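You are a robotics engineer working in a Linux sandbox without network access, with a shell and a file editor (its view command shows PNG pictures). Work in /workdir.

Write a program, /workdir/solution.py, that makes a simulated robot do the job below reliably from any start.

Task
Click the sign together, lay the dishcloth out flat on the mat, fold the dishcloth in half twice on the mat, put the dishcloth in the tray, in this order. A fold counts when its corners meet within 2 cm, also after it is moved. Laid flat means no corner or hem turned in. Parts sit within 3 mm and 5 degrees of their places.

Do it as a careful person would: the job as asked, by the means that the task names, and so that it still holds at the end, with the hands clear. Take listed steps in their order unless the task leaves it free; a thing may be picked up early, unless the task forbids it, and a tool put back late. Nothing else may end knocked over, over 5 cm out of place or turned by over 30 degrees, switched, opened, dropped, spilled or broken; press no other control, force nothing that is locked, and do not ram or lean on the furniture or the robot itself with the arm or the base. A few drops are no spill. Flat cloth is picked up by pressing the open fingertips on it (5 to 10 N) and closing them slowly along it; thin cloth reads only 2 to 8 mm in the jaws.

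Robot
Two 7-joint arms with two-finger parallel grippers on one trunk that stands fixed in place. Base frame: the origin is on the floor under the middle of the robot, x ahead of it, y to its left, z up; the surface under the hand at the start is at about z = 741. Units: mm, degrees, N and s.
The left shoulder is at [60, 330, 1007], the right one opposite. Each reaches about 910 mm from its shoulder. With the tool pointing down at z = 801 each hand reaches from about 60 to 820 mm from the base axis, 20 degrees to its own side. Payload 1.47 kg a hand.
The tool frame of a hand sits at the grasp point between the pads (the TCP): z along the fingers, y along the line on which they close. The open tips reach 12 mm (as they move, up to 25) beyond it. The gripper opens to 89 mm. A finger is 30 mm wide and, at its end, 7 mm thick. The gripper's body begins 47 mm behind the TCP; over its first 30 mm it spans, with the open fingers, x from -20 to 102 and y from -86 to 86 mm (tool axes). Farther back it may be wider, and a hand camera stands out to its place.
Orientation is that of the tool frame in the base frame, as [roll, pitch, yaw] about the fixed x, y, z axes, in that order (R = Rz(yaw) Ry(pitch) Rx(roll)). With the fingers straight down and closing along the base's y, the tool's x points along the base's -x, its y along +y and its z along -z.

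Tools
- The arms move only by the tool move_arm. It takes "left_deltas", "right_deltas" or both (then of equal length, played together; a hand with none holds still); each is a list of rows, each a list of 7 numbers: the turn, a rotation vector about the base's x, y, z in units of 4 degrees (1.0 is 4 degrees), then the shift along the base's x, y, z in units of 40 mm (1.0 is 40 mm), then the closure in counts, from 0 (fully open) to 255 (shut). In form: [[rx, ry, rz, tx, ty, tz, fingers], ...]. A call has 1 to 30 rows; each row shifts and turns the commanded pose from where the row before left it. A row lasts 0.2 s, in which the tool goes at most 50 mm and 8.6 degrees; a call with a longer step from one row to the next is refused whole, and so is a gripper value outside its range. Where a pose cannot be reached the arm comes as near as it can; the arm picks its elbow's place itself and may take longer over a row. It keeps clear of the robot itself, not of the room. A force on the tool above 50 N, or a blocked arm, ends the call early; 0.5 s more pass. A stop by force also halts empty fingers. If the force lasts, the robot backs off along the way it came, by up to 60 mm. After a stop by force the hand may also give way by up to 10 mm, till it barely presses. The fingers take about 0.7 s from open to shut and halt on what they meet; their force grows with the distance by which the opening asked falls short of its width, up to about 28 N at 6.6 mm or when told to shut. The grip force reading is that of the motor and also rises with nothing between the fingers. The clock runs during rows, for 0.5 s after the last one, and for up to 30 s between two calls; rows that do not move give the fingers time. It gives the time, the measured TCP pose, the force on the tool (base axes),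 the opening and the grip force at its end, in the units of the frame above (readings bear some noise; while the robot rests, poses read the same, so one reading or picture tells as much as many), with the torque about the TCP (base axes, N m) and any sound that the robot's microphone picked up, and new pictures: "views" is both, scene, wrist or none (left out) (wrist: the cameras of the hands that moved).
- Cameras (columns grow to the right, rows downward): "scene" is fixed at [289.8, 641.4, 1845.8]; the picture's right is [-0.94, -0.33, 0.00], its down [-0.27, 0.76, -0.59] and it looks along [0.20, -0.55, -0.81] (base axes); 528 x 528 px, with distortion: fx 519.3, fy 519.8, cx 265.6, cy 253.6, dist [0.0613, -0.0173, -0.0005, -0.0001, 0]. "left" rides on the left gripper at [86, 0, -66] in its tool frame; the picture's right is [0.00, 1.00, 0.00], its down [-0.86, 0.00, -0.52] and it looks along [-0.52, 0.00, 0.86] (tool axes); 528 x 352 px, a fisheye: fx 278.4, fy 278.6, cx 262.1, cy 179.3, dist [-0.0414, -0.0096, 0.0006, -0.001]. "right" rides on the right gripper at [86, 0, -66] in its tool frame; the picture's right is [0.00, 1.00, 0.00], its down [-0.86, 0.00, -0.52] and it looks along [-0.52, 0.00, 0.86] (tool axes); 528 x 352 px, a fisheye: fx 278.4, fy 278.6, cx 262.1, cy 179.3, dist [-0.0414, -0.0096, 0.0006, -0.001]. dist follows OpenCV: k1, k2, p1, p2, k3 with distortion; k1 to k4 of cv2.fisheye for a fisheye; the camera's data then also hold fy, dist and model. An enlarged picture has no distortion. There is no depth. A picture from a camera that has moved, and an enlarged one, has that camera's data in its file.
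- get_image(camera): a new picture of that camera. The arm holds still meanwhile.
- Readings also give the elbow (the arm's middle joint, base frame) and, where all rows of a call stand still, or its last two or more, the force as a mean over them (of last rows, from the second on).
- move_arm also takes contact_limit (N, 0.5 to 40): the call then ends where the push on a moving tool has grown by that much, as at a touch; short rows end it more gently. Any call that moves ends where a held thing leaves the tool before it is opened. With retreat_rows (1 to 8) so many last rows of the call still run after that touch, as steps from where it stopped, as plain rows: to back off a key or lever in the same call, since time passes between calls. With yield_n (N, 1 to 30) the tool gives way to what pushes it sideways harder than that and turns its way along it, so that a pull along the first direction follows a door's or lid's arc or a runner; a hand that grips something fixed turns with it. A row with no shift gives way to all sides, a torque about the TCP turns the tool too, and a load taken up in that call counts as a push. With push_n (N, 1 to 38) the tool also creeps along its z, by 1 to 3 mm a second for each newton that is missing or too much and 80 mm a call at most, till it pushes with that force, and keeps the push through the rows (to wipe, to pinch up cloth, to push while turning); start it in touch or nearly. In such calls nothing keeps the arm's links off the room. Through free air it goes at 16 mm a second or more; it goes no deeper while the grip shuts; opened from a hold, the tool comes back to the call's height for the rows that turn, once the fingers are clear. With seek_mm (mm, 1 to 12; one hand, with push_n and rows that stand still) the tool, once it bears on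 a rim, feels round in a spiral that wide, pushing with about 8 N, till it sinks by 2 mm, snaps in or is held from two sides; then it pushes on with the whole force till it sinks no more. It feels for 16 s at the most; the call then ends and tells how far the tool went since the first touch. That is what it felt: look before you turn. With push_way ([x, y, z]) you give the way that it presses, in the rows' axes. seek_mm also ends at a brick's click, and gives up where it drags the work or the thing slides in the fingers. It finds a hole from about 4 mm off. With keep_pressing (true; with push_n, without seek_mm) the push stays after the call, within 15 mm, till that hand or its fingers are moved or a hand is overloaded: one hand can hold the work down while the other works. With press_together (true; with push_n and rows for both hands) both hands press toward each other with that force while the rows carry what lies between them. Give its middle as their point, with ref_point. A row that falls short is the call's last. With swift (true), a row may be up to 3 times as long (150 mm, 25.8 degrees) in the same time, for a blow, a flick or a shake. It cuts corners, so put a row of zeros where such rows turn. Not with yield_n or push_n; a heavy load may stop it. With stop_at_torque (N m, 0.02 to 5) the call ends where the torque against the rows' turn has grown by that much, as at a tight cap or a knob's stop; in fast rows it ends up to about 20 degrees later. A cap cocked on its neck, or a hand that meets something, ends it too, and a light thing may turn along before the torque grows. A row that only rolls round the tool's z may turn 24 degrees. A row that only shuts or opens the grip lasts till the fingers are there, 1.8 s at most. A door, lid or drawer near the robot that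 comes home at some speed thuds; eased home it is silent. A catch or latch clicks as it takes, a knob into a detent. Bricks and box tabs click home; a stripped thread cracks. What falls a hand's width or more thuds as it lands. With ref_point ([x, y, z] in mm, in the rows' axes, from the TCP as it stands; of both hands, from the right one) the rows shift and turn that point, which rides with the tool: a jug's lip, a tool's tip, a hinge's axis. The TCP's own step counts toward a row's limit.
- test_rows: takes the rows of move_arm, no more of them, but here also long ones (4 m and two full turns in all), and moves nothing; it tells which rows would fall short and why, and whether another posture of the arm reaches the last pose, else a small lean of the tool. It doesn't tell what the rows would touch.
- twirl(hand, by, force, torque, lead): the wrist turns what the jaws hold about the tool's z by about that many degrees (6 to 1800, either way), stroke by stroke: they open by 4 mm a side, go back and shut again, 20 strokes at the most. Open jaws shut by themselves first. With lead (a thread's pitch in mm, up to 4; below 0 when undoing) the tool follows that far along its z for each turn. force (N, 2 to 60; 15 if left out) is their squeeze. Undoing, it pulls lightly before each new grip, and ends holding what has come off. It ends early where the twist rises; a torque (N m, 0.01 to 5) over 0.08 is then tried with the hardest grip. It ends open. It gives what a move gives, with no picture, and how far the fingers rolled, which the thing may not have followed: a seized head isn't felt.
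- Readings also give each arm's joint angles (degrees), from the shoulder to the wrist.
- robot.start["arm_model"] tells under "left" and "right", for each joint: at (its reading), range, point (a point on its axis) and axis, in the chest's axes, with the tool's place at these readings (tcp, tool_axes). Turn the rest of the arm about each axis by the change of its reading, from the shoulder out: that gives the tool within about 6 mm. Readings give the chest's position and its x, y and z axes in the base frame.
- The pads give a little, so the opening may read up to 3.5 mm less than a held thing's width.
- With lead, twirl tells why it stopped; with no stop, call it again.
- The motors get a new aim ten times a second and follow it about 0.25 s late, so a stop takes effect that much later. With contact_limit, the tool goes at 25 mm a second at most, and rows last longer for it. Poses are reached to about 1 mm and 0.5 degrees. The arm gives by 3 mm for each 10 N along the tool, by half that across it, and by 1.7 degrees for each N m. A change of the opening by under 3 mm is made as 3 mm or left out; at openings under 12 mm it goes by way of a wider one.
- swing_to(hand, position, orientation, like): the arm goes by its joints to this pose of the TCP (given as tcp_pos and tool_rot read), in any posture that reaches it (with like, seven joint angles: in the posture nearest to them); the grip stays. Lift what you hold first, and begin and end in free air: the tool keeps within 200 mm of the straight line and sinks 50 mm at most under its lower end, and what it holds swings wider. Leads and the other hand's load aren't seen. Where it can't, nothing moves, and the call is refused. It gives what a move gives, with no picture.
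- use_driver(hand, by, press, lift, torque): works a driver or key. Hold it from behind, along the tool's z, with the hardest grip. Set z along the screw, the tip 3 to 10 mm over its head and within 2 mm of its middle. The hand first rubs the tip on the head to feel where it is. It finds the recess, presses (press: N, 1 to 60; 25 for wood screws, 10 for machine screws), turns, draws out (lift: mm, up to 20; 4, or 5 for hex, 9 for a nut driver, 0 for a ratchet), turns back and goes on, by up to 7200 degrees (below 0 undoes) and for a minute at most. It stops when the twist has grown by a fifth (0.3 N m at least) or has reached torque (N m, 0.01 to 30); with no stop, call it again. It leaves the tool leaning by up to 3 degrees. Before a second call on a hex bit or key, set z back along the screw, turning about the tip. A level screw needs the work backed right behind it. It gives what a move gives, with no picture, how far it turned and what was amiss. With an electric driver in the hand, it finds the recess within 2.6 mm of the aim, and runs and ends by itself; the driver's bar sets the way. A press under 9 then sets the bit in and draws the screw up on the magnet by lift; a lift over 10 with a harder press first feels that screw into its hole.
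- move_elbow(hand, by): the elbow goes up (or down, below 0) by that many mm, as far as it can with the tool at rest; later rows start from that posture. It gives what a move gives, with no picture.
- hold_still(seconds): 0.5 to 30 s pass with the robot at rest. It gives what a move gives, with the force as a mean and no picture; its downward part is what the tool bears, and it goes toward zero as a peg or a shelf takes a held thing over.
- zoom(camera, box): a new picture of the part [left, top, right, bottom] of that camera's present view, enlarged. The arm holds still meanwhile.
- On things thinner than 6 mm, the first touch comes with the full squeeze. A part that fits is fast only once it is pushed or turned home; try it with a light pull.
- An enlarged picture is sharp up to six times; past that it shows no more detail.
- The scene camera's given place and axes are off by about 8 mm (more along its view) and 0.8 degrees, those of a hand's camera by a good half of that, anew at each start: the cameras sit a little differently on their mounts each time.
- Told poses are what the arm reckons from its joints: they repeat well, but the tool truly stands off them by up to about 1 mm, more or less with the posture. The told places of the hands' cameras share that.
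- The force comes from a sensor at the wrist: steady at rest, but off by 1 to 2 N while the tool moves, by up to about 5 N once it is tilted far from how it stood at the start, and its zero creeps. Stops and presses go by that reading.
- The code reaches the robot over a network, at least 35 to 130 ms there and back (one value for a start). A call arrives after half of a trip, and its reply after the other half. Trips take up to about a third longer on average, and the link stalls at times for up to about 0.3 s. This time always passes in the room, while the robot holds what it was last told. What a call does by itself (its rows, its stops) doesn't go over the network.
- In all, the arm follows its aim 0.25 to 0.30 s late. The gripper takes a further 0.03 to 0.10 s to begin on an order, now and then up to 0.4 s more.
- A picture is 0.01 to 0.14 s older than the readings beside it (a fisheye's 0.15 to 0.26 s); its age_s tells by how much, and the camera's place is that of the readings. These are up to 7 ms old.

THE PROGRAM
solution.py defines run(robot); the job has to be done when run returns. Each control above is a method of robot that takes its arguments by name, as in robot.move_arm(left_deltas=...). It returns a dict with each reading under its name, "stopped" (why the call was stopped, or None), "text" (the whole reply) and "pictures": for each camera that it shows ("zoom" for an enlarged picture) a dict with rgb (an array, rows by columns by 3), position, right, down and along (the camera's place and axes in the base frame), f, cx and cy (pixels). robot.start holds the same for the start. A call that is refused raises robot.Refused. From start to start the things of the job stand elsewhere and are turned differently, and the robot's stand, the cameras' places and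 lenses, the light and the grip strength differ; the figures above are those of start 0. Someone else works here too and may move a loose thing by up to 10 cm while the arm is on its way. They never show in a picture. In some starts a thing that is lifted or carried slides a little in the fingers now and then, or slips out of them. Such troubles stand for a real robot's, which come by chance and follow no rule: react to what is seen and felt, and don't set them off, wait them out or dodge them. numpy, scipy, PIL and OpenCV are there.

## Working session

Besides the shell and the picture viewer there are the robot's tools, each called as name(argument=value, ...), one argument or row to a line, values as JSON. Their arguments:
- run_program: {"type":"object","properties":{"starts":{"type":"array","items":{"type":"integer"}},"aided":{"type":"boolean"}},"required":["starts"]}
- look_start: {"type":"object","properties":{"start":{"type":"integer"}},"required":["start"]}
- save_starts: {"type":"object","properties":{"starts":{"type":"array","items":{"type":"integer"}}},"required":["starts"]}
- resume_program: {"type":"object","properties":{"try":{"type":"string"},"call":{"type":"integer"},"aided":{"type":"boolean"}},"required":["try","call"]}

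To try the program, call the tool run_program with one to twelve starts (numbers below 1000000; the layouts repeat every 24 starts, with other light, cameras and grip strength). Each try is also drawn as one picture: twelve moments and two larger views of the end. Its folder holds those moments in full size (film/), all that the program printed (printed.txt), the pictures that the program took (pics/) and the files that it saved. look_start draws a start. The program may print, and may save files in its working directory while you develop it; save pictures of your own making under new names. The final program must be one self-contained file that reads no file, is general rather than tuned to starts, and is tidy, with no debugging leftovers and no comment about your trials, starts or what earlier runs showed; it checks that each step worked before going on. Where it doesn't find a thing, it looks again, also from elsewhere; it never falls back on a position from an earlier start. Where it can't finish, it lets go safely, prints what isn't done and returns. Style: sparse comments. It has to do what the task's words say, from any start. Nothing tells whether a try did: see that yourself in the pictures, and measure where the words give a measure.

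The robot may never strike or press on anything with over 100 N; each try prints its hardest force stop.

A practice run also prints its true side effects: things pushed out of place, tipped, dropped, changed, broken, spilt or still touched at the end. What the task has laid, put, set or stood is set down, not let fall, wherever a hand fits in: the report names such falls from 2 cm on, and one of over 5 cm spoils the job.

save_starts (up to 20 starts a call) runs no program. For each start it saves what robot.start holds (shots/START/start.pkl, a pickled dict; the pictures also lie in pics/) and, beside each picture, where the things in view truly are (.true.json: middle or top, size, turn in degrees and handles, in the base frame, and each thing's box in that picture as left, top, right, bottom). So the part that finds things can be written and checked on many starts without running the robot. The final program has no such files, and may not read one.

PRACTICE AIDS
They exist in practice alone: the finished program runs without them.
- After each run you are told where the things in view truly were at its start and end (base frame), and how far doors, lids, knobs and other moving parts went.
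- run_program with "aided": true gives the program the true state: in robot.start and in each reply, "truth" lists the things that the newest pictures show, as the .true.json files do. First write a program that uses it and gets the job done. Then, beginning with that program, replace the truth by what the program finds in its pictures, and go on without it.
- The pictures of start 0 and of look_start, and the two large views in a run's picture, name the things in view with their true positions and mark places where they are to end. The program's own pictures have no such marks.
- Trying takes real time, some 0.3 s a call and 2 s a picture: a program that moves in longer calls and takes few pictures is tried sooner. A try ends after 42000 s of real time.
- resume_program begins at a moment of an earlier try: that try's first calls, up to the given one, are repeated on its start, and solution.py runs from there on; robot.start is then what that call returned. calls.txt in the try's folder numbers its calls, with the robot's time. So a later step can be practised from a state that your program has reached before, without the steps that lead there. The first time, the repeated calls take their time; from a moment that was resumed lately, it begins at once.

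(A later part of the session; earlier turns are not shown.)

run_program(
  starts=[72,73,74,75,76,77,78,79,80,82],
  aided=true,
)

```text
start 72: the program ran to its end; ended at 261 s after 133 calls; force stops 0; side effects: none; picture: runs/125_start72/film.png
truly, at the start (base frame, mm): card frame middle [678.0, -317.0, 769.0], turned -164.0 degrees; offer card middle [693.0, 149.0, 778.0], turned -87.0 degrees; header clip middle [689.0, 272.0, 755.0], turned 82.0 degrees; sign post middle [685.0, -209.0, 749.0], turned 176.0 degrees; sign post middle [670.0, -111.0, 749.0], turned 98.0 degrees; dishcloth middle [458.0, 253.0, 739.0], its own corners [[316.0, 462.0, 741.0], [273.0, 199.0, 674.0], [592.0, 52.0, 742.0], [691.0, 315.0, 741.0]], 100% lying open; mat top [490.0, -100.0, 741.0], turned -90.0 degrees; show tray top [545.0, -543.0, 744.0], turned -80.0 degrees
truly, at the end (base frame, mm): card frame middle [678.0, -317.0, 769.0], turned -164.0 degrees; offer card middle [693.0, 149.0, 778.0], turned -87.0 degrees; header clip middle [689.0, 272.0, 755.0], turned 82.0 degrees; sign post middle [685.0, -209.0, 749.0], turned 176.0 degrees; sign post middle [670.0, -111.0, 749.0], turned 98.0 degrees; dishcloth middle [512.0, -540.0, 750.0], its own corners [[412.0, -494.0, 749.0], [406.0, -502.0, 745.0], [427.0, -457.0, 756.0], [407.0, -490.0, 745.0]], 30% lying open; mat top [490.0, -100.0, 741.0], turned -90.0 degrees; show tray top [545.0, -543.0, 744.0], turned -80.0 degrees; tray middle [545.0, -543.0, 771.0], turned -80.0 degrees
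CFG inn=-3,inf=3,tray=1
#46 level [[-5,5],[-14,7],[1,-8],[1,-6],[-5,1]]
#47 aimed far,near [3.2, 0.6]
#50 up [1,0] [4,7] [2.4, 2.4]
#67 strip m0.97 a1.01 yaw 90 top-bottom [6,6] [9,9]
#78 level [[-23,-5],[-17,-2],[0,-2]]
#79 aimed hem,crease [4.1, 0.4] in -10 192 [0.4, 0.8] None
#82 up [[-16,-17],[-26,-29],[-26,-18]] S40 [6.5, 2.4]
#85 down t40 [[-16,-22],[-24,-29],[-26,-16]] S38
#100 quarter m0.95 a1.05 yaw -5 [[-15,-23],[-22,-31],[-26,-18]] SPREAD 38
#132 tray m0.95 a1.11 yaw 6 [[-26,-43],[-23,-31],[-19,-35]] SPREAD 51

start 73: the program ran to its end; ended at 205 s after 100 calls; force stops 0; side effects: none; picture: runs/125_start73/film.png
truly, at the start (base frame, mm): card frame middle [697.0, -111.0, 769.0], turned 155.0 degrees; offer card middle [720.0, 269.0, 778.0], turned -76.0 degrees; header clip middle [720.0, 394.0, 755.0], turned -136.0 degrees; sign post middle [685.0, 221.0, 750.0], turned -93.0 degrees; sign post middle [765.0, 160.0, 749.0], turned -97.0 degrees; dishcloth middle [477.0, 346.0, 741.0], its own corners [[274.0, 496.0, 736.0], [271.0, 214.0, 738.0], [672.0, 204.0, 741.0], [676.0, 479.0, 741.0]], 100% lying open; mat top [490.0, 0.0, 741.0], turned -90.0 degrees; show tray top [533.0, -393.0, 744.0], turned -91.0 degrees; card block middle [718.0, 269.0, 750.0], turned -76.0 degrees; tray middle [533.0, -393.0, 771.0], turned -91.0 degrees; sign foot middle [715.0, 100.0, 752.0], turned -90.0 degrees
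truly, at the end (base frame, mm): card frame middle [697.0, -111.0, 769.0], turned 155.0 degrees; offer card middle [720.0, 269.0, 778.0], turned -76.0 degrees; header clip middle [720.0, 394.0, 755.0], turned -136.0 degrees; sign post middle [651.0, 214.0, 750.0], turned -88.0 degrees; sign post middle [765.0, 160.0, 749.0], turned -97.0 degrees; dishcloth middle [512.0, -25.0, 760.0], its own corners [[521.0, 56.0, 743.0], [513.0, -54.0, 744.0], [534.0, -77.0, 742.0], [509.0, 51.0, 742.0]], 20% lying open; mat top [490.0, 0.0, 741.0], turned -90.0 degrees; show tray top [533.0, -393.0, 744.0], turned -91.0 degrees
CFG inn=-6,inf=3,tray=1
#43 level [[-13,-4],[-3,-3]]
#44 aimed far,near [4.9, 0.5]
#47 up [4,1] [7,7] [2.5, 2.5]
#64 strip m0.98 a1.02 yaw 90 top-bottom [7,5] [11,11]
#78 level [[-17,-6],[-6,-7],[-2,-4],[2,-7],[-2,2]]
#79 aimed hem,crease [6.0, 2.5] in -14 192 [-0.4, 0.2] None
#82 up [[-16,-2],[-38,0],[-23,-2]] S197 [0.0, 1.9]
#85 down t40 [[-29,9],[-89,95],[-80,106]] S132
#99 quarter m0.49 a0.77 yaw -45 [[-31,1],[-108,73],[-103,85]] SPREAD 134

start 74: the program ran to its end; ended at 245 s after 130 calls; force stops 0; side effects: none; picture: runs/125_start74/film.png
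truly, at the start (base frame, mm): card frame middle [746.0, -218.0, 768.0], turned 42.0 degrees; offer card middle [724.0, 163.0, 778.0], turned -62.0 degrees; header clip middle [749.0, 254.0, 755.0], turned -138.0 degrees; sign post middle [667.0, -189.0, 749.0], turned -68.0 degrees; dishcloth middle [449.0, 237.0, 739.0], its own corners [[273.0, 397.0, 711.0], [276.0, 119.0, 690.0], [634.0, 90.0, 742.0], [655.0, 361.0, 741.0]], 95% lying open; mat top [490.0, -100.0, 741.0], turned -90.0 degrees; show tray top [610.0, -449.0, 744.0], turned -94.0 degrees; card block middle [723.0, 162.0, 750.0], turned -62.0 degrees; sign foot middle [715.0, 0.0, 752.0], turned -90.0 degrees
truly, at the end (base frame, mm): card frame middle [746.0, -218.0, 768.0], turned 42.0 degrees; offer card middle [724.0, 163.0, 778.0], turned -62.0 degrees; header clip middle [749.0, 254.0, 755.0], turned -138.0 degrees; sign post middle [615.0, 198.0, 749.0], turned 124.0 degrees; sign post middle [667.0, -189.0, 749.0], turned -68.0 degrees; dishcloth middle [585.0, -452.0, 749.0], its own corners [[466.0, -445.0, 753.0], [473.0, -436.0, 748.0], [475.0, -409.0, 748.0], [473.0, -448.0, 748.0]], 29% lying open; mat top [490.0, -100.0, 741.0], turned -90.0 degrees; show tray top [612.0, -460.0, 744.0], turned -92.0 degrees; tray middle [612.0, -460.0, 772.0], turned -92.0 degrees
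CFG inn=-3,inf=8,tray=1
#46 level [[-5,1],[-7,-3],[-6,-3],[-3,-1]]
#47 aimed far,near [5.8, 0.9]
#50 up [11,9] [11,5] [2.8, 2.3]
#67 strip m0.92 a0.98 yaw 91 top-bottom [16,8] [16,7]
#78 level [[-30,11],[-9,0],[-4,-1]]
#79 aimed hem,crease [14.3, 6.5] in -11 181 [-0.0, 1.6] None
#82 up [[-8,-18],[-17,-34],[-17,-18]] S41 [4.8, 2.1]
#85 down t40 [[-12,-27],[-22,-33],[-20,-18]] S40
#100 quarter m0.96 a1.06 yaw 1 [[-12,-26],[-22,-32],[-20,-17]] SPREAD 38
#129 tray m0.97 a1.07 yaw 29 [[-15,-23],[-21,-33],[-25,-27]] SPREAD 39

start 75: the program ran to its end; ended at 217 s after 103 calls; force stops 0; side effects: none; picture: runs/125_start75/film.png
truly, at the start (base frame, mm): card frame middle [620.0, -316.0, 769.0], turned -156.0 degrees; offer card middle [679.0, 106.0, 778.0], turned -88.0 degrees; header clip middle [637.0, 122.0, 755.0], turned -90.0 degrees; sign post middle [657.0, -143.0, 749.0], turned 165.0 degrees; sign post middle [663.0, -226.0, 749.0], turned -94.0 degrees; dishcloth middle [408.0, 213.0, 740.0], its own corners [[218.0, 345.0, 702.0], [217.0, 64.0, 725.0], [614.0, 87.0, 741.0], [593.0, 368.0, 741.0]], 100% lying open; mat top [440.0, -150.0, 741.0], turned -90.0 degrees; show tray top [544.0, -545.0, 744.0], turned -101.0 degrees; card block middle [677.0, 106.0, 750.0], turned -88.0 degrees; sign foot middle [665.0, -50.0, 752.0], turned -90.0 degrees; leaflet middle [838.0, -18.0, 873.0], turned -98.0 degrees
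truly, at the end (base frame, mm): card frame middle [620.0, -316.0, 769.0], turned -156.0 degrees; offer card middle [679.0, 106.0, 778.0], turned -88.0 degrees; header clip middle [637.0, 122.0, 755.0], turned -90.0 degrees; sign post middle [657.0, -143.0, 749.0], turned 165.0 degrees; sign post middle [663.0, -226.0, 749.0], turned -94.0 degrees; dishcloth middle [469.0, -79.0, 754.0], its own corners [[427.0, 6.0, 745.0], [476.0, -91.0, 744.0], [540.0, -115.0, 742.0], [427.0, 13.0, 743.0]], 24% lying open; mat top [440.0, -150.0, 741.0], turned -90.0 degrees; show tray top [544.0, -545.0, 744.0], turned -101.0 degrees
CFG inn=-6,inf=8,ln=25,tray=1
#45 level [[-11,-10],[-16,-7],[11,4],[4,4]]
#46 aimed far,near [4.6, 1.1]
#49 up [1,-2] [5,6] [2.3, 2.3]
#66 strip m0.96 a1.00 yaw 90 top-bottom [6,5] [9,7]
#79 level [[11,19],[6,5],[5,-4],[3,5],[-6,1]]
#80 aimed hem,crease [6.4, 1.6] in -13 186 [-0.0, 1.4] None
#84 up [11,-2] [9,-2] [0.0, 2.0]
#87 down t40 [[-64,23],[-119,124],[-117,114]] S171
#102 quarter m0.70 a0.94 yaw 45 [[28,62],[-11,170],[-6,165]] SPREAD 171

start 76: the program ran to its end; ended at 202 s after 89 calls; force stops 0; side effects: none; picture: runs/125_start76/film.png
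truly, at the start (base frame, mm): card frame middle [619.0, -209.0, 769.0], turned 18.0 degrees; offer card middle [644.0, 78.0, 778.0], turned -92.0 degrees; header clip middle [706.0, 148.0, 755.0], turned 96.0 degrees; sign post middle [659.0, -328.0, 749.0], turned 115.0 degrees; sign post middle [742.0, -320.0, 749.0], turned -153.0 degrees; dishcloth middle [402.0, 270.0, 739.0], its own corners [[249.0, 472.0, 741.0], [223.0, 204.0, 671.0], [547.0, 77.0, 742.0], [631.0, 345.0, 741.0]], 100% lying open; mat top [440.0, -150.0, 741.0], turned -90.0 degrees; show tray top [490.0, -585.0, 744.0], turned -92.0 degrees
truly, at the end (base frame, mm): card frame middle [619.0, -209.0, 769.0], turned 18.0 degrees; offer card middle [644.0, 78.0, 778.0], turned -92.0 degrees; header clip middle [706.0, 148.0, 755.0], turned 96.0 degrees; sign post middle [659.0, -328.0, 749.0], turned 115.0 degrees; sign post middle [742.0, -320.0, 749.0], turned -153.0 degrees; dishcloth middle [436.0, -189.0, 743.0], its own corners [[336.0, -40.0, 743.0], [337.0, -320.0, 744.0], [345.0, -327.0, 742.0], [346.0, -49.0, 742.0]], 54% lying open; mat top [440.0, -150.0, 741.0], turned -90.0 degrees; show tray top [490.0, -585.0, 744.0], turned -92.0 degrees
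CFG inn=-3,inf=3,ln=25,tray=1
#67 level [[-12,0],[2,-1]]
#68 aimed far,near [1.3, -0.2]
#71 up [3,1] [5,7] [2.6, 2.3]
#88 strip m0.97 a1.03 yaw 90 top-bottom [7,8] [9,10]
FAILED the hands cannot reach the cloth
#89 end [[-101,-172,3],[-93,-179,1],[-92,99,1],[-102,108,2]]

start 77: the program ran to its end; ended at 212 s after 104 calls; force stops 0; side effects: none; picture: runs/125_start77/film.png
truly, at the start (base frame, mm): card frame middle [683.0, -55.0, 768.0], turned -178.0 degrees; offer card middle [697.0, 162.0, 778.0], turned -103.0 degrees; header clip middle [634.0, 251.0, 755.0], turned 95.0 degrees; sign post middle [738.0, -223.0, 749.0], turned 125.0 degrees; sign post middle [677.0, -166.0, 749.0], turned -86.0 degrees; dishcloth middle [400.0, 307.0, 739.0], its own corners [[221.0, 406.0, 675.0], [227.0, 132.0, 738.0], [622.0, 213.0, 741.0], [561.0, 488.0, 741.0]], 100% lying open; mat top [440.0, -50.0, 741.0], turned -90.0 degrees; show tray top [524.0, -487.0, 744.0], turned -81.0 degrees; sign foot middle [665.0, 50.0, 752.0], turned -90.0 degrees; card block middle [696.0, 162.0, 750.0], turned -103.0 degrees; tray middle [524.0, -487.0, 771.0], turned -81.0 degrees
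truly, at the end (base frame, mm): card frame middle [683.0, -55.0, 768.0], turned -178.0 degrees; offer card middle [697.0, 162.0, 778.0], turned -103.0 degrees; header clip middle [634.0, 251.0, 755.0], turned 95.0 degrees; sign post middle [738.0, -223.0, 749.0], turned 125.0 degrees; sign post middle [677.0, -166.0, 749.0], turned -86.0 degrees; dishcloth middle [497.0, -99.0, 757.0], its own corners [[452.0, -1.0, 773.0], [494.0, -113.0, 744.0], [514.0, -134.0, 742.0], [474.0, 10.0, 742.0]], 26% lying open; mat top [440.0, -50.0, 741.0], turned -90.0 degrees; show tray top [524.0, -487.0, 744.0], turned -81.0 degrees
CFG inn=-9,inf=3,tray=1
#47 level [[-14,4],[-6,7],[2,-4],[-2,-6],[-4,1]]
#48 aimed far,near [1.3, -0.1]
#51 up [3,-2] [3,6] [2.7, 2.4]
#68 strip m0.98 a1.02 yaw 90 top-bottom [6,4] [7,9]
#80 level [[-11,10],[-2,9],[-4,-12],[1,-2]]
#81 aimed hem,crease [0.2, -1.4] in -16 193 [0.3, 0.4] None
#85 up [[-15,-2],[-8,0],[6,0]] S199 [0.0, 2.4]
#88 down t40 [[-21,20],[-46,142],[-65,123]] S149
#103 quarter m0.86 a1.01 yaw -38 [[-29,4],[-119,90],[-130,68]] SPREAD 150

start 78: the program ran to its end; ended at 207 s after 105 calls; force stops 0; side effects: none; picture: runs/125_start78/film.png
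truly, at the start (base frame, mm): card frame middle [730.0, -184.0, 768.0], turned 11.0 degrees; offer card middle [705.0, 273.0, 778.0], turned -88.0 degrees; header clip middle [632.0, 271.0, 755.0], turned 58.0 degrees; sign post middle [732.0, 163.0, 749.0], turned -108.0 degrees; sign post middle [698.0, 32.0, 749.0], turned -12.0 degrees; dishcloth middle [421.0, 375.0, 740.0], its own corners [[241.0, 553.0, 741.0], [213.0, 275.0, 709.0], [593.0, 205.0, 742.0], [638.0, 483.0, 741.0]], 100% lying open; mat top [440.0, 50.0, 741.0], turned -90.0 degrees; show tray top [475.0, -394.0, 744.0], turned -90.0 degrees; tray middle [475.0, -394.0, 771.0], turned -90.0 degrees; sign foot middle [665.0, 150.0, 752.0], turned -90.0 degrees; card block middle [703.0, 273.0, 750.0], turned -88.0 degrees
truly, at the end (base frame, mm): card frame middle [730.0, -184.0, 768.0], turned 11.0 degrees; offer card middle [705.0, 273.0, 778.0], turned -88.0 degrees; header clip middle [632.0, 271.0, 755.0], turned 58.0 degrees; sign post middle [732.0, 163.0, 749.0], turned -108.0 degrees; sign post middle [698.0, 32.0, 749.0], turned -12.0 degrees; dishcloth middle [444.0, 119.0, 756.0], its own corners [[444.0, 220.0, 742.0], [431.0, 86.0, 742.0], [440.0, 91.0, 742.0], [437.0, 206.0, 742.0]], 21% lying open; mat top [440.0, 50.0, 741.0], turned -90.0 degrees; show tray top [475.0, -394.0, 744.0], turned -90.0 degrees
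CFG inn=-6,inf=0,tray=1
#47 level [[-14,6],[1,5],[7,3],[-2,6],[3,-6]]
#48 aimed far,near [4.4, -0.9]
#51 up [1,-2] [3,7] [2.4, 2.4]
#68 strip m0.97 a1.01 yaw 90 top-bottom [6,5] [8,8]
#82 level [[-6,6],[-6,5],[-10,-5],[3,8],[2,10]]
#83 aimed hem,crease [8.1, -1.0] in -14 196 [-0.2, 0.5] None
#86 up [[-8,-2],[-14,0],[-9,0]] S173 [3.2, 0.0]
#89 down t40 [[-9,-6],[-8,115],[-4,128]] S134
#104 quarter m0.63 a0.84 yaw -45 [[-3,-10],[-83,79],[-88,94]] SPREAD 135

start 79: the program ran to its end; ended at 218 s after 102 calls; force stops 0; side effects: none; picture: runs/125_start79/film.png
truly, at the start (base frame, mm): card frame middle [712.0, -244.0, 768.0], turned 175.0 degrees; offer card middle [581.0, 219.0, 778.0], turned -60.0 degrees; header clip middle [592.0, 334.0, 755.0], turned -137.0 degrees; sign post middle [651.0, -147.0, 749.0], turned -98.0 degrees; sign post middle [597.0, -94.0, 749.0], turned 95.0 degrees; dishcloth middle [361.0, 337.0, 739.0], its own corners [[212.0, 542.0, 741.0], [173.0, 276.0, 679.0], [502.0, 141.0, 742.0], [592.0, 407.0, 741.0]], 100% lying open; mat top [390.0, -50.0, 741.0], turned -90.0 degrees; show tray top [499.0, -434.0, 744.0], turned -95.0 degrees; card block middle [579.0, 218.0, 750.0], turned -60.0 degrees; sign foot middle [615.0, 50.0, 752.0], turned -90.0 degrees; leaflet middle [812.0, 90.0, 873.0], turned -90.0 degrees
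truly, at the end (base frame, mm): card frame middle [712.0, -244.0, 768.0], turned 175.0 degrees; offer card middle [581.0, 219.0, 778.0], turned -60.0 degrees; header clip middle [585.0, 335.0, 755.0], turned -145.0 degrees; sign post middle [651.0, -147.0, 749.0], turned -98.0 degrees; sign post middle [597.0, -94.0, 749.0], turned 95.0 degrees; dishcloth middle [384.0, -81.0, 743.0], its own corners [[264.0, 50.0, 742.0], [301.0, -222.0, 744.0], [308.0, -224.0, 742.0], [271.0, 34.0, 742.0]], 53% lying open; mat top [390.0, -50.0, 741.0], turned -90.0 degrees; show tray top [499.0, -434.0, 744.0], turned -95.0 degrees
CFG inn=-3,inf=0,ln=25,lf=25,tray=1
#44 level [[-13,-1],[1,-1]]
#45 aimed far,near [3.6, 0.3]
#48 up [-2,1] [2,7] [2.4, 2.4]
#65 strip m0.97 a1.01 yaw 90 top-bottom [5,8] [9,8]
#78 level [[29,8],[2,4],[6,4],[-2,-6],[-4,-8]]
#79 aimed hem,crease [5.0, -1.7] in -11 195 [0.6, -0.3] None
#82 up [7,-2] [8,0] [0.0, 0.0]
#85 down t40 [7,2] [8,16]
#101 quarter m1.00 a1.98 yaw 80 [[1,7],[248,81],[262,91]] SPREAD 278

start 80: the program ran to its end; ended at 248 s after 126 calls; force stops 0; side effects: none; picture: runs/125_start80/film.png
truly, at the start (base frame, mm): card frame middle [684.0, -127.0, 768.0], turned -114.0 degrees; offer card middle [679.0, 257.0, 778.0], turned -88.0 degrees; header clip middle [702.0, 403.0, 755.0], turned 6.0 degrees; sign post middle [610.0, 261.0, 749.0], turned -27.0 degrees; sign post middle [803.0, -183.0, 749.0], turned 130.0 degrees; dishcloth middle [409.0, 314.0, 740.0], its own corners [[273.0, 526.0, 741.0], [222.0, 265.0, 677.0], [545.0, 121.0, 742.0], [633.0, 347.0, 741.0]], 97% lying open; mat top [440.0, 0.0, 741.0], turned -90.0 degrees; show tray top [522.0, -421.0, 744.0], turned -87.0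 degrees; card block middle [677.0, 256.0, 750.0], turned -88.0 degrees; sign foot middle [665.0, 100.0, 752.0], turned -90.0 degrees; tray middle [522.0, -421.0, 771.0], turned -87.0 degrees
truly, at the end (base frame, mm): card frame middle [684.0, -127.0, 768.0], turned -114.0 degrees; offer card middle [679.0, 257.0, 778.0], turned -88.0 degrees; header clip middle [702.0, 403.0, 755.0], turned 6.0 degrees; sign post middle [610.0, 261.0, 749.0], turned -27.0 degrees; sign post middle [803.0, -183.0, 749.0], turned 130.0 degrees; dishcloth middle [482.0, -58.0, 756.0], its own corners [[449.0, 46.0, 742.0], [428.0, -71.0, 742.0], [439.0, -67.0, 742.0], [449.0, 31.0, 742.0]], 22% lying open; mat top [440.0, 0.0, 741.0], turned -90.0 degrees; show tray top [522.0, -421.0, 744.0], turned -87.0 degrees
CFG inn=-6,inf=3,o2=58,tray=1
#67 level [[-7,4],[-10,1],[3,1]]
#68 aimed far,near [3.7, 1.0]
#71 up [-1,0] [6,8] [2.4, 2.4]
#88 strip m0.97 a1.02 yaw 90 top-bottom [2,7] [7,14]
#102 level [[-13,6],[5,6],[-6,-5],[-5,-4],[-3,-2]]
#103 aimed hem,crease [3.1, 1.1] in -15 191 [-0.8, -0.7] None
#107 up [[-7,-2],[-8,0],[-7,-1]] S158 [0.0, 3.2]
#110 down t40 [[-11,-5],[6,97],[4,113]] S119
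#125 quarter m0.73 a0.89 yaw -34 [[-7,-9],[-46,87],[-54,100]] SPREAD 119

start 82: the program ran to its end; ended at 209 s after 103 calls; force stops 0; side effects: none; picture: runs/125_start82/film.png
truly, at the start (base frame, mm): card frame middle [700.0, -240.0, 768.0], turned -79.0 degrees; offer card middle [743.0, 162.0, 778.0], turned -100.0 degrees; header clip middle [721.0, 269.0, 755.0], turned -3.0 degrees; sign post middle [676.0, -98.0, 750.0], turned -20.0 degrees; sign post middle [767.0, -70.0, 749.0], turned 109.0 degrees; dishcloth middle [461.0, 312.0, 740.0], its own corners [[267.0, 431.0, 698.0], [274.0, 153.0, 736.0], [673.0, 198.0, 741.0], [637.0, 477.0, 741.0]], 100% lying open; mat top [490.0, -50.0, 741.0], turned -90.0 degrees; show tray top [592.0, -472.0, 744.0], turned -91.0 degrees; sign foot middle [715.0, 50.0, 752.0], turned -90.0 degrees
truly, at the end (base frame, mm): card frame middle [700.0, -240.0, 768.0], turned -79.0 degrees; offer card middle [743.0, 162.0, 778.0], turned -100.0 degrees; header clip middle [721.0, 269.0, 755.0], turned -3.0 degrees; sign post middle [676.0, -98.0, 750.0], turned -20.0 degrees; sign post middle [767.0, -70.0, 749.0], turned 109.0 degrees; dishcloth middle [503.0, -45.0, 759.0], its own corners [[475.0, 30.0, 742.0], [404.0, -25.0, 742.0], [488.0, -79.0, 742.0], [514.0, 42.0, 742.0]], 22% lying open; mat top [490.0, -50.0, 741.0], turned -90.0 degrees; show tray top [592.0, -472.0, 744.0], turned -91.0 degrees
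CFG inn=-9,inf=3,ln=25,tray=1
#46 level [[-7,7],[-11,9],[7,-6],[5,-4],[-5,-3]]
#47 aimed far,near [5.4, 1.6]
#50 up [1,-1] [4,6] [2.4, 2.4]
#67 strip m0.97 a1.01 yaw 90 top-bottom [5,5] [7,9]
#78 level [[20,-1],[-6,-2],[-3,-2]]
#79 aimed hem,crease [3.3, 0.9] in -18 191 [-0.3, 0.7] None
#83 up [[-5,-1],[-5,0],[-12,-2]] S135 [0.0, 2.4]
#86 down t40 [[-86,51],[22,122],[-15,108]] S129
#102 quarter m0.70 a0.91 yaw -32 [[-100,2],[-41,117],[-68,86]] SPREAD 129
```

```bash
cd /workdir; ls -lt dev | head -80; ls tmp | head -80; ls runs | tail -30
```

```text
total 340
-rw-r--r-- 1 agent agent   312 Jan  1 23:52 cfgs.txt
-rw-r--r-- 1 agent agent   888 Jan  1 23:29 e67.py
-rw-r--r-- 1 agent agent   966 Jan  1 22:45 e66.py
-rw-r--r-- 1 agent agent 11107 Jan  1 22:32 old_fold_A.py
-rw-r--r-- 1 agent agent  7055 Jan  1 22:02 e65.py
-rw-r--r-- 1 agent agent  6935 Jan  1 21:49 e64.py
-rw-r--r-- 1 agent agent  4913 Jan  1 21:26 e63.py
-rw-r--r-- 1 agent agent 12055 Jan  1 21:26 old_fold_B.py
-rw-r--r-- 1 agent agent  3769 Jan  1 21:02 e62.py
-rw-r--r-- 1 agent agent  4276 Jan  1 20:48 e61.py
-rw-r--r-- 1 agent agent     0 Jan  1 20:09 lock
-rw-r--r-- 1 agent agent   740 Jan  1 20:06 e60.py
-rw-r--r-- 1 agent agent  8347 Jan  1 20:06 old_dbg_A.py
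-rw-r--r-- 1 agent agent   870 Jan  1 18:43 e59.py
-rw-r--r-- 1 agent agent  2385 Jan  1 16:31 e58.py
-rw-r--r-- 1 agent agent   753 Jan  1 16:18 e57.py
-rw-r--r-- 1 agent agent   518 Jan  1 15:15 e56.py
-rw-r--r-- 1 agent agent  1443 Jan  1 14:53 e55.py
-rw-r--r-- 1 agent agent   948 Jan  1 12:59 e54.py
-rw-r--r-- 1 agent agent  1670 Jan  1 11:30 e53.py
-rw-r--r-- 1 agent agent   725 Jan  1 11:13 e52.py
-rw-r--r-- 1 agent agent  2007 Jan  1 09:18 e51.py
-rw-r--r-- 1 agent agent   330 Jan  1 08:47 e44.py
-rw-r--r-- 1 agent agent  1165 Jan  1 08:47 e48.py
-rw-r--r-- 1 agent agent  1107 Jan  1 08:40 e50.py
-rw-r--r-- 1 agent agent  2322 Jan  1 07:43 e47.py
-rw-r--r-- 1 agent agent  2339 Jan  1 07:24 e46.py
-rw-r--r-- 1 agent agent   372 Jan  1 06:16 e45.py
-rw-r--r-- 1 agent agent   277 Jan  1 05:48 e43.py
-rw-r--r-- 1 agent agent   249 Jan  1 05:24 e42.py
-rw-r--r-- 1 agent agent  1041 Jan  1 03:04 e40.py
-rw-r--r-- 1 agent agent   913 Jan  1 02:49 e41.py
-rw-r--r-- 1 agent agent  1120 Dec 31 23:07 e39.py
-rw-r--r-- 1 agent agent  1215 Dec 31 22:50 e38.py
-rw-r--r-- 1 agent agent  1125 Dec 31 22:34 e37.py
-rw-r--r-- 1 agent agent  1401 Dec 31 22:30 e36.py
-rw-r--r-- 1 agent agent  1484 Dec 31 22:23 e35.py
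-rw-r--r-- 1 agent agent  1081 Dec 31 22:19 e34.py
-rw-r--r-- 1 agent agent   905 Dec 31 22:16 e33.py
-rw-r--r-- 1 agent agent  1265 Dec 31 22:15 e32.py
-rw-r--r-- 1 agent agent   455 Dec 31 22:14 e31.py
-rw-r--r-- 1 agent agent  1410 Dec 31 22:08 e30.py
-rw-r--r-- 1 agent agent 13155 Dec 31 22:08 base.py
-rw-r--r-- 1 agent agent  1130 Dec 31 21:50 e29.py
-rw-r--r-- 1 agent agent  1097 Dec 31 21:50 e28.py
-rw-r--r-- 1 agent agent  1254 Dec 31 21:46 e27.py
-rw-r--r-- 1 agent agent  1105 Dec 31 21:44 e26.py
-rw-r--r-- 1 agent agent  1296 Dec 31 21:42 e25.py
-rw-r--r-- 1 agent agent  1652 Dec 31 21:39 e24.py
-rw-r--r-- 1 agent agent  1548 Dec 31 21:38 e23.py
-rw-r--r-- 1 agent agent  2687 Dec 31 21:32 e22.py
-rw-r--r-- 1 agent agent   620 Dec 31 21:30 e21.py
-rw-r--r-- 1 agent agent  2467 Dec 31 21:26 e20.py
-rw-r--r-- 1 agent agent   981 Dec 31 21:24 e19.py
-rw-r--r-- 1 agent agent  1634 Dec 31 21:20 e18.py
-rw-r--r-- 1 agent agent  1731 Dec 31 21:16 e17.py
-rw-r--r-- 1 agent agent   750 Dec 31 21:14 e16.py
-rw-r--r-- 1 agent agent   987 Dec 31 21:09 e15.py
-rw-r--r-- 1 agent agent   636 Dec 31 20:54 e14.py
-rw-r--r-- 1 agent agent  1029 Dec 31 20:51 e12.py
-rw-r--r-- 1 agent agent   601 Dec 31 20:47 e13.py
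-rw-r--r-- 1 agent agent  1154 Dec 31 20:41 e11.py
-rw-r--r-- 1 agent agent   993 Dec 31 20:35 e10.py
-rw-r--r-- 1 agent agent  1243 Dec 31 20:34 e9.py
-rw-r--r-- 1 agent agent  1421 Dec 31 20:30 e8.py
-rw-r--r-- 1 agent agent  1547 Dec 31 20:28 e7.py
-rw-r--r-- 1 agent agent  1230 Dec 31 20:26 e5.py
-rw-r--r-- 1 agent agent   893 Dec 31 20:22 e6.py
-rw-r--r-- 1 agent agent  1509 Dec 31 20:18 e4.py
-rw-r--r-- 1 agent agent   790 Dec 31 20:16 e3.py
-rw-r--r-- 1 agent agent  1895 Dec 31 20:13 e2.py
-rw-r--r-- 1 agent agent  2750 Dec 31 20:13 patch1.py
-rw-r--r-- 1 agent agent  1350 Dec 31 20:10 e1.py
a.png
b.png
ba.pkl
ba.py
cal.py
dims.py
ed.py
fish.py
i_fold_book.py
lib.py
log.txt
matposts.pkl
mont.py
o1.txt
o2.txt
rect.py
scenes0.png
scenes1.png
scenes2.png
scenes3.png
summ.py
t.py
t2.py
t3.py
t4.py
t5.py
t_book.py
t_cart.py
t_dbg.py
t_f2.py
t_f2b.py
t_fB.py
t_mesh.py
t_swing.py
t_swing2.py
t_way.py
tcov.py
tdet.py
tmat.py
tplan.py
tput.py
trec.py
tslide.py
tsur.py
123_start73
123_start74
123_start75
123_start76
123_start77
123_start78
123_start79
123_start80
123_start82
123_start83
124_start72
124_start73
124_start74
124_start75
124_start76
124_start77
124_start78
124_start79
124_start80
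124_start82
125_start72
125_start73
125_start74
125_start75
125_start76
125_start77
125_start78
125_start79
125_start80
125_start82
```

```bash
cd /workdir; for n in 44 46 47 48 50 51 52 53 55; do echo "=== e$n"; cat dev/e$n.py; done; ls runs | head -100 | tr '\n' ' '; du -sh runs
```

```text
=== e44
exec(open('/workdir/dev/e48.py').read())
def uncover(rig): dbg('UNCOVER')
def run(robot):
    global QUIET; QUIET=True
    rig=Rig(robot); survey(rig); fake_sign(rig); keep(rig); QUIET=False
    try: finish(rig,lay_out(rig))
    except (Failed,Hopeless) as why: print('FAILED',why)
    for h in rig.hands: h.park()
    dbg('end')
=== e46
def uncover(rig): pass
def scoop_seen(stance, outward, bite, thickness, force=11, dt=2.5, lev=5, steps=5, n=10, look=True):
    hand, opening, (p, R), axis = stance.hand, bite + 8, stance.track[0], np.cross(outward, Z)
    roll = np.degrees(thickness / (opening + 7))
    approach([stance], opening)
    hand.play(hand.line(R=turn(axis, -roll) @ R) + [(None, None, None)] * 3)
    idle, unloaded = hand.torque, hand.force
    def lever_now():
        load = hand.force - unloaded
        return (1000 * (hand.torque - idle) @ axis - tip(hand.width) * load @ outward) / max(load[2], 3), load
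    for _ in range(5):
        together([hand], [[(None, turn(axis, -roll) @ R, None)] * 6], push_n=force)
        lever, load = lever_now()
        dbg('lever %.1f roll %.2f' % (lever, roll), hand.p, load)
        if abs(lever - lev) < 3:
            break
        roll += (lev - lever) / 29
    start = hand.aim_p
    if look: dzoom(hand, hand.p - Z * 18, 90)
    sweep = [(start - outward * opening / 2 * t, turn(axis, -roll - dt * t) @ R, opening * (1 - t)) for t in ramp(n)]
    k=n//steps
    for i in range(steps):
        rows=sweep[i*k:i*k+k]+([(None,None,0)]*6 if i==steps-1 else [(None,None,None)]*2)
        together([hand], [[(None if p is None else at(p,hand.aim_p[2]),R_,w) for p,R_,w in rows]], push_n=force)
        lever,load=lever_now(); dbg('w',float(hand.width),'tipz %.1f'%(hand.p[2]-tip(hand.width)),'lever %.1f'%lever,load.round(1))
        if look: dzoom(hand, hand.p - Z * 18, 90)
    hand.move(hand.aim_p + Z * 30 - outward * 3, R, step=8)
    if look: dzoom(hand, hand.p - Z * 18, 120)
def run(robot):
    c=CFG; c.update(dict(F=11,dt=2.5,lev=5,steps=5,n=10,look=True)); c.update(nextcfg()); rig=restore(robot,'/workdir/runs/%s/state.pkl'%c['run'])
    strip=see_cloth(rig,rig.mat[0]-X*65,HALF); peek(rig,'start')
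    hand, along, far = rig.left, strip.R[:, 0], -strip.R[:, 1]
    side = strip.edge(1, -1, 170) + c['a']
    edge = strip.point((strip.edge(0, 1, side, 25), side))
    p = edge - along * (c['d'] / 2 - 4) + Z * tip(c['d'] + 8)
    choices = stances(hand, [[(p + along * d + Z * 2, tool(bearing(far) + spin)) for d in (0, 130, -230)] for spin in (0, 180)], 40)
    scoop_seen(choices[0], along, c['d'], 2.0,c['F'],c['dt'],c['lev'],c['steps'],c['n'],c['look'])
    hand.move(hand.aim_p+Z*50); peek(rig,'up')
=== e47
def uncover(rig): pass
def scoop_seen(stance, outward, bite, thickness, force=11, dt=2.5, lev=5, steps=5, n=10, look=True):
    hand, opening, (p, R), axis = stance.hand, bite + 8, stance.track[0], np.cross(outward, Z)
    roll = np.degrees(thickness / (opening + 7))
    approach([stance], opening)
    hand.play(hand.line(R=turn(axis, -roll) @ R) + [(None, None, None)] * 3)
    idle, unloaded = hand.torque, hand.force
    def lever_now():
        load = hand.force - unloaded
        return (1000 * (hand.torque - idle) @ axis - tip(hand.width) * load @ outward) / max(load[2], 3), load
    for _ in range(5):
        together([hand], [[(None, turn(axis, -roll) @ R, None)] * 6], push_n=force)
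        lever, load = lever_now()
        dbg('lever %.1f roll %.2f' % (lever, roll), hand.p, load)
        if abs(lever - lev) < 3:
            break
        roll += (lev - lever) / 29
    start = hand.aim_p
    if look: dzoom(hand, at(hand.p,755)+hand.R[:,0]*20, 110)
    sweep = [(start - outward * opening / 2 * t, turn(axis, -roll - dt * t) @ R, opening * (1 - t)) for t in ramp(n)]
    k=n//steps
    for i in range(steps):
        rows=sweep[i*k:i*k+k]+([(None,None,0)]*6 if i==steps-1 else [(None,None,None)]*2)
        together([hand], [[(None if p is None else at(p,hand.aim_p[2]),R_,w) for p,R_,w in rows]], push_n=force)
        lever,load=lever_now(); dbg('w',float(hand.width),'tipz %.1f'%(hand.p[2]-tip(hand.width)),'lever %.1f'%lever,load.round(1))
        if look: dzoom(hand, at(hand.p,755)+hand.R[:,0]*20, 110)
    hand.move(hand.aim_p + Z * 30 - outward * 3, R, step=8)
    if look: dzoom(hand, hand.p - Z * 18, 120)
def run(robot):
    c=CFG; c.update(dict(F=11,dt=2,lev=5,steps=5,n=10,look=True,th=4.5)); c.update(nextcfg()); rig=restore(robot,'/workdir/runs/%s/state.pkl'%c['run'])
    q=see_cloth(rig,rig.mat[0]-X*65,QUARTER); peek(rig,'start')
    hand,outward=rig.right,-q.R[:,0]
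    side = q.edge(1, -1, -60) + c['a']
    edge = q.point((q.edge(0, -1, side, 25), side))
    p = edge - outward * (c['d'] / 2 - 4) + Z * (tip(c['d'] + 8)+2)
    choices = stances(hand, [[(p, tool(bearing(outward) + 90))]*2], 40)
    scoop_seen(choices[0], outward, c['d'], c['th'],c['F'],c['dt'],c['lev'],c['steps'],c['n'],c['look'])
    hand.move(hand.aim_p+Z*50); peek(rig,'up'); dzoom(hand, hand.p - Z * 18, 120)
=== e48
def shear(C):
    C=C[np.argsort(C[:,0])]; a,b=C[:2][np.argsort(C[:2,1])],C[2:][np.argsort(C[2:,1])]
    u=unit(a[1]-a[0]+b[1]-b[0]); return ((b-a)@u).round(1)
def finish(rig,cloth=None):
    if cloth is not None:
        dbg('FLAT shear',shear(corners_true(rig)),'seen',shear(cloth.corners)); fold_lengthwise(rig,cloth)
    if CFG.get('stage')!='quarter':
        strip=see_cloth(rig,rig.mat[0]+X*35,HALF); report(rig,strip,'strip')
        fold_across(rig,strip)
    if CFG.get('short'):
        peek(rig,'folded'); rig.left.park(); look_down(rig.right,rig.mat[0]+(35,30,0)); rig.right.eye.zoom(rig.mat[0]+(35,30,0),260); return
    see_tray(rig)
    q=see_cloth(rig,rig.mat[0]+X*35,QUARTER); report(rig,q,'quarter'); peek(rig,'folded'); rig.right.eye.zoom(q.p,260)
    put_away(rig,q)
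    views=see_tray(rig); t=rig.fixtures['tray'][0]; rig.right.eye.zoom(at(t.centre,745),300)
    with hollow_tray(rig): q=Cloth(rig,views,QUARTER)
    report(rig,q,'tray'); peek(rig,'done')
def run(robot):
    CFG.update(nextcfg()); rig=restore(robot,'/workdir/runs/%s/state.pkl'%CFG['run'])
    finish(rig,see_cloth(rig,rig.mat[0],OPEN) if CFG.get('stage')=='flat' else None)
=== e50
AIMS={'066_start33':(-42,-6,-1.5),'066_start35':(-42,-11,0),'066_start28':(-42,-8,0)}
def snap(hand,c):
    if c.get('pics'): hand.rig.settle(); dzoom(hand,hand.p+hand.R[:,2]*25,190)
def run(robot):
    c=CFG; c.update(nextcfg()); rig=restore(robot,'/workdir/runs/%s/state.pkl'%CFG['run'])
    hand=rig.left; R=hand.aim_R; along=unit(at(R[:,1],0)); along*=np.sign(along[1]); axis=np.cross(along,Z)
    ax,ay,dyaw=AIMS[c['run']]
    end=rig.mat[0]+(ax+64-c['a1'],ay-66+c['d1'],c['rel'])
    begin=hand.aim_p+R[:,2]*25; arc=[]
    for t in ramp(28):
        leaning = turn(Z, t*dyaw) @ turn(axis, c['t1'] * t) @ R
        s=(1 - cos(180 * t)) / 2
        z=c['H']*sin(180*t)
        if c.get('slope'): z=min(z,norm((end-begin)*(1-s))*c['slope'])
        arc.append((begin + (end - begin) * s + Z * z - leaning[:, 2] * 25, leaning, None))
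    together([hand],[arc]); snap(hand,c)
    start=hand.aim_p; R=hand.aim_R
    for leg in c['legs']:
        together([hand],[[(start-along*d+Z*z,None,w) for d,z,w in leg]]); snap(hand,c)
    rise([hand])
    C=peek(rig,'folded'); dzoom(hand,rig.mat[0]+(-50,-20,0),300)
=== e51
def run(robot):
    c=CFG; c.update(d0=24,n=12,crel=14,phi=25,ex=85,ey=55); c.update(nextcfg()); rig=restore(robot,'/workdir/runs/%s/state.pkl'%CFG['run'])
    q=see_cloth(rig,rig.mat[0]+X*35,QUARTER); dbg('seen',fmt(q.corners[3]-rig.mat[0])); peek(rig,'start'); rig.left.park()
    hand=rig.right; k=c.get('k',3); sg=-CORNERS[k][1]; inward=unit(q.R@(1,sg,0)); p=q.corners[k]+inward*c['d0']+Z*(tip(89)+1)
    hang=235-c['d0']
    with hollow_tray(rig) as tray:
        spin=bearing(tray.R[:,0])-bearing(-q.R[:,0])
        ahead=turn(Z,sg*c['phi'])@tray.R[:,0]; end=at(tray.centre,744)+tray.R@(c['ex'],sg*c['ey'],0)
        path=polyline([(-260,hang+80),(-200,hang+20),(-170,hang-15),(-90,hang-100),(0,c['crel'])],14)
        stance=easiest(stances(hand,[[(p,tool(bearing(inward)+s))]*15+[(end+ahead*d+Z*(z+25),tool(bearing(inward)+s+spin)) for d,z in path] for s in (0,180)],89))
    approach([stance],89)
    together([hand],[[(None,None,None)]*6],push_n=c['n']); idle=hand.torque; dbg('down',hand.p,hand.force,hand.torque)
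    together([hand],[[(None,None,89*(1-t)+c.get('shut',0)*t) for t in ramp(14)]+[(None,None,None)]*4],push_n=c['n']); dbg('shut',hand.width,hand.p)
    rig.settle(); dzoom(hand,hand.p,220); peek(rig,'shut')
    start=hand.aim_p
    together([hand],[[(start+Z*z+inward*d,None,None) for d,z in polyline([(0,0),(60,hang+20)],16)]]); dbg('up',hand.width); peek(rig,'hang')
    if c.get('look'):
        P=hand.p-Z*110; v=rig.left.eye.vantages(P,(-60,-30,0),(70,85,100),(330,),0); v.sort(key=lambda s:s[3]); rig.left.go(*v[0][:3]); rig.left.eye.zoom(P,330); rig.left.park()
    hand.move(*stance.track[15],step=22,rest=4)
    together([hand],[[(p,R,None) for p,R in stance.track[16:]]]); dbg('laid',hand.width); peek(rig,'laid')
    together([hand],[[(None,None,w) for w in c.get('ws',(20,35,50,65,80,80))]]); rise([hand])
    C=peek(rig,'done'); P=C.mean(0); v=hand.eye.vantages(P,(-40,-20,0,20),(45,55,65),(230,),0); v.sort(key=lambda s:s[3]); hand.go(*v[0][:3]); hand.eye.zoom(P,150)
=== e52
def run(robot):
    c=CFG; c.update(nextcfg()); rig=restore(robot,'/workdir/runs/%s/state.pkl'%CFG['run'])
    hand=rig.right; R=hand.aim_R; out=unit(at(R[:,1],0)); out*=np.sign(out[0]); side=np.cross(Z,out); p=at(hand.p,744)-out*85/4
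    R=tool(bearing(R[:,0]))
    dbg('p',p-rig.mat[0],out); peek(rig,'start')
    for w,d,s,n in c['pats']:
        P=p+out*d+side*s
        hand.grip(w); hand.move(P+Z*(tip(w)+45),R); hand.move(P+Z*(tip(w)+14),step=8)
        together([hand],[[(None,None,None)]*8],push_n=n); dbg('pat',round(hand.p[2]-tip(w)-744,1),hand.force)
        hand.move(hand.aim_p+Z*45,step=10); peek(rig,'patted')
    see_tray(rig); rig.right.eye.zoom(at(rig.fixtures['tray'][0].centre,745),300); peek(rig,'end')
=== e53
def run(robot):
    c=CFG; c.update(tilt=45,end=30,w=34,pull=70,pz=0); c.update(nextcfg()); rig=restore(robot,'/workdir/runs/%s/state.pkl'%CFG['run'])
    hand=rig.right; R=hand.aim_R; outward=unit(at(R[:,1],0)); outward*=-np.sign(outward[1]); hang=215-c['td']
    with hollow_tray(rig) as tray:
        ahead=-tray.R[:,0]; floor=at(tray.centre,744); axis=np.cross(Z,ahead)
        level=turn(Z,wrap(bearing(ahead)-bearing(outward)))@R; leaning=turn(axis,c['tilt'])@level
        path=polyline([(-150,hang+75),(-115,hang+5),(-60,hang-30),(c['end'],c['trel'])],14)
        track=[(floor+ahead*d+Z*z-leaning[:,2]*25,leaning) for d,z in path]
        q,strain=hand.chain.solve(np.array([t[0] for t in track]),np.array([t[1] for t in track]),np.tile(hand.chain.postures(*track[0])[0],(len(track),1)),6)
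        dbg('strain',strain.max(),'room',hand.room(q,c['w'],alone=True).min(),'dir',leaning[:,2],'q',hand.q,q[0])
    hand.move(*track[0],step=22,rest=4)
    together([hand],[[(p,R,None) for p,R in track[1:]]]); peek(rig,'laid'); rig.settle(); dzoom(hand,hand.p,220)
    start=hand.aim_p; up=np.cross(axis,leaning[:,2]); up*=np.sign(up[2])
    together([hand],[[(start+up*(w-6)/2,None,w) for w in (14,22,c['w'],c['w'])]]); rig.settle(); dzoom(hand,hand.p,220); start=hand.aim_p
    together([hand],[[(start+ahead*c['pull']*t/2+Z*c['pz']*t/2,None,None) for t in ramp(4)]]); rig.settle(); dzoom(hand,hand.p,220)
    together([hand],[[(start+ahead*c['pull']*(1+t)/2+Z*c['pz']*(1+t)/2+Z*12*t,None,None) for t in ramp(4)]]); rig.settle(); dzoom(hand,hand.p,220)
    rise([hand]); peek(rig,'done'); see_tray(rig); rig.right.eye.zoom(at(rig.fixtures['tray'][0].centre,745),300)
=== e55
TRIALS=dict(A={},B=dict(push=20,share=.3),C=dict(push=20,share=.5),D=dict(share=.3),E=dict(d=60),F=dict(push=20,share=.4,d=60),G=dict(sweep=3),H=dict(push=28,share=.35))
def run(robot):
    global QUIET,CAP; QUIET=True; c=CFG; c.update(nextcfg()); base=dict(c)
    rig=Rig(robot); survey(rig); fake_sign(rig); keep(rig); order=c['order']
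    try:
        for k in range(len(order)//2):
            fold_lengthwise(rig,lay_out(rig,rig.mat[0]+Y*(0 if k else 350)))
            strip=see_cloth(rig,rig.mat[0]+X*35,HALF); report(rig,strip,'strip'); C0=corners_true(rig); O=list(ORDER)
            print('#%d strip m%.2f'%(len(LOG),strip.match),fmt(C0[O[1]]-C0[O[0]]),fmt(C0[O[2]]-C0[O[3]]),end=' ')
            for hand,name in zip(rig.hands,order[2*k:]):
                c.update(base); c.update(TRIALS[name]); out=strip.R[:,0]*hand.sign; p=scoop_place(strip,hand.sign,c['d'])
                try: scoop(easiest(stances(hand,[[(p,tool(bearing(out)+spin))]*2 for spin in (90,-90)],56)),out,c['d'],1.6,99)
                except Failed as why:
                    if 'layers' not in str(why): print(why); back_off(rig); continue
                b,t=(O[3],O[2]) if hand.sign>0 else (O[0],O[1]); D=(c['C']-C0)@np.array([out,np.cross(Z,out),Z]).T
                print('|',name,*c['read'],fmt(D[b]),fmt(D[t]),end=' ')
            print()
            spread_again(rig,strip); peek(rig,'spread')
    except (Failed,Hopeless) as why: print('FAILED',why)
003_start3 004_start3 005_start3 006_start0 006_start12 007_start12 007_start19 007_start20 007_start7 008_start12 009_start12 010_start12 011_start12 012_start12 013_start12 014_start12 015_start12 016_start12 017_start12 018_start12 019_start12 020_start12 021_start12 022_start12 023_start12 024_start12 025_start12 026_start12 027_start12 028_start12 029_start12 030_start12 031_start12 032_start12 033_start12 034_start12 035_start12 036_start12 037_start12 038_start12 039_start7 040_start7 041_start7 042_start7 043_start7 044_start24 044_start25 044_start26 044_start27 044_start28 044_start29 044_start30 044_start31 044_start32 044_start33 044_start34 044_start35 045_start36 045_start37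 045_start38 045_start39 045_start40 045_start41 045_start42 045_start43 045_start44 045_start45 045_start46 045_start47 046_start48 046_start51 046_start53 046_start55 046_start58 046_start61 046_start65 046_start68 047_start103 047_start127 047_start151 047_start79 048_start79 049_start79 050_start79 051_start79 052_start79 053_start79 054_start103 055_start103 056_start103 057_start103 058_start103 059_start25 059_start26 059_start37 059_start38 060_start25 060_start26 060_start28 060_start30 2.1G	runs
```

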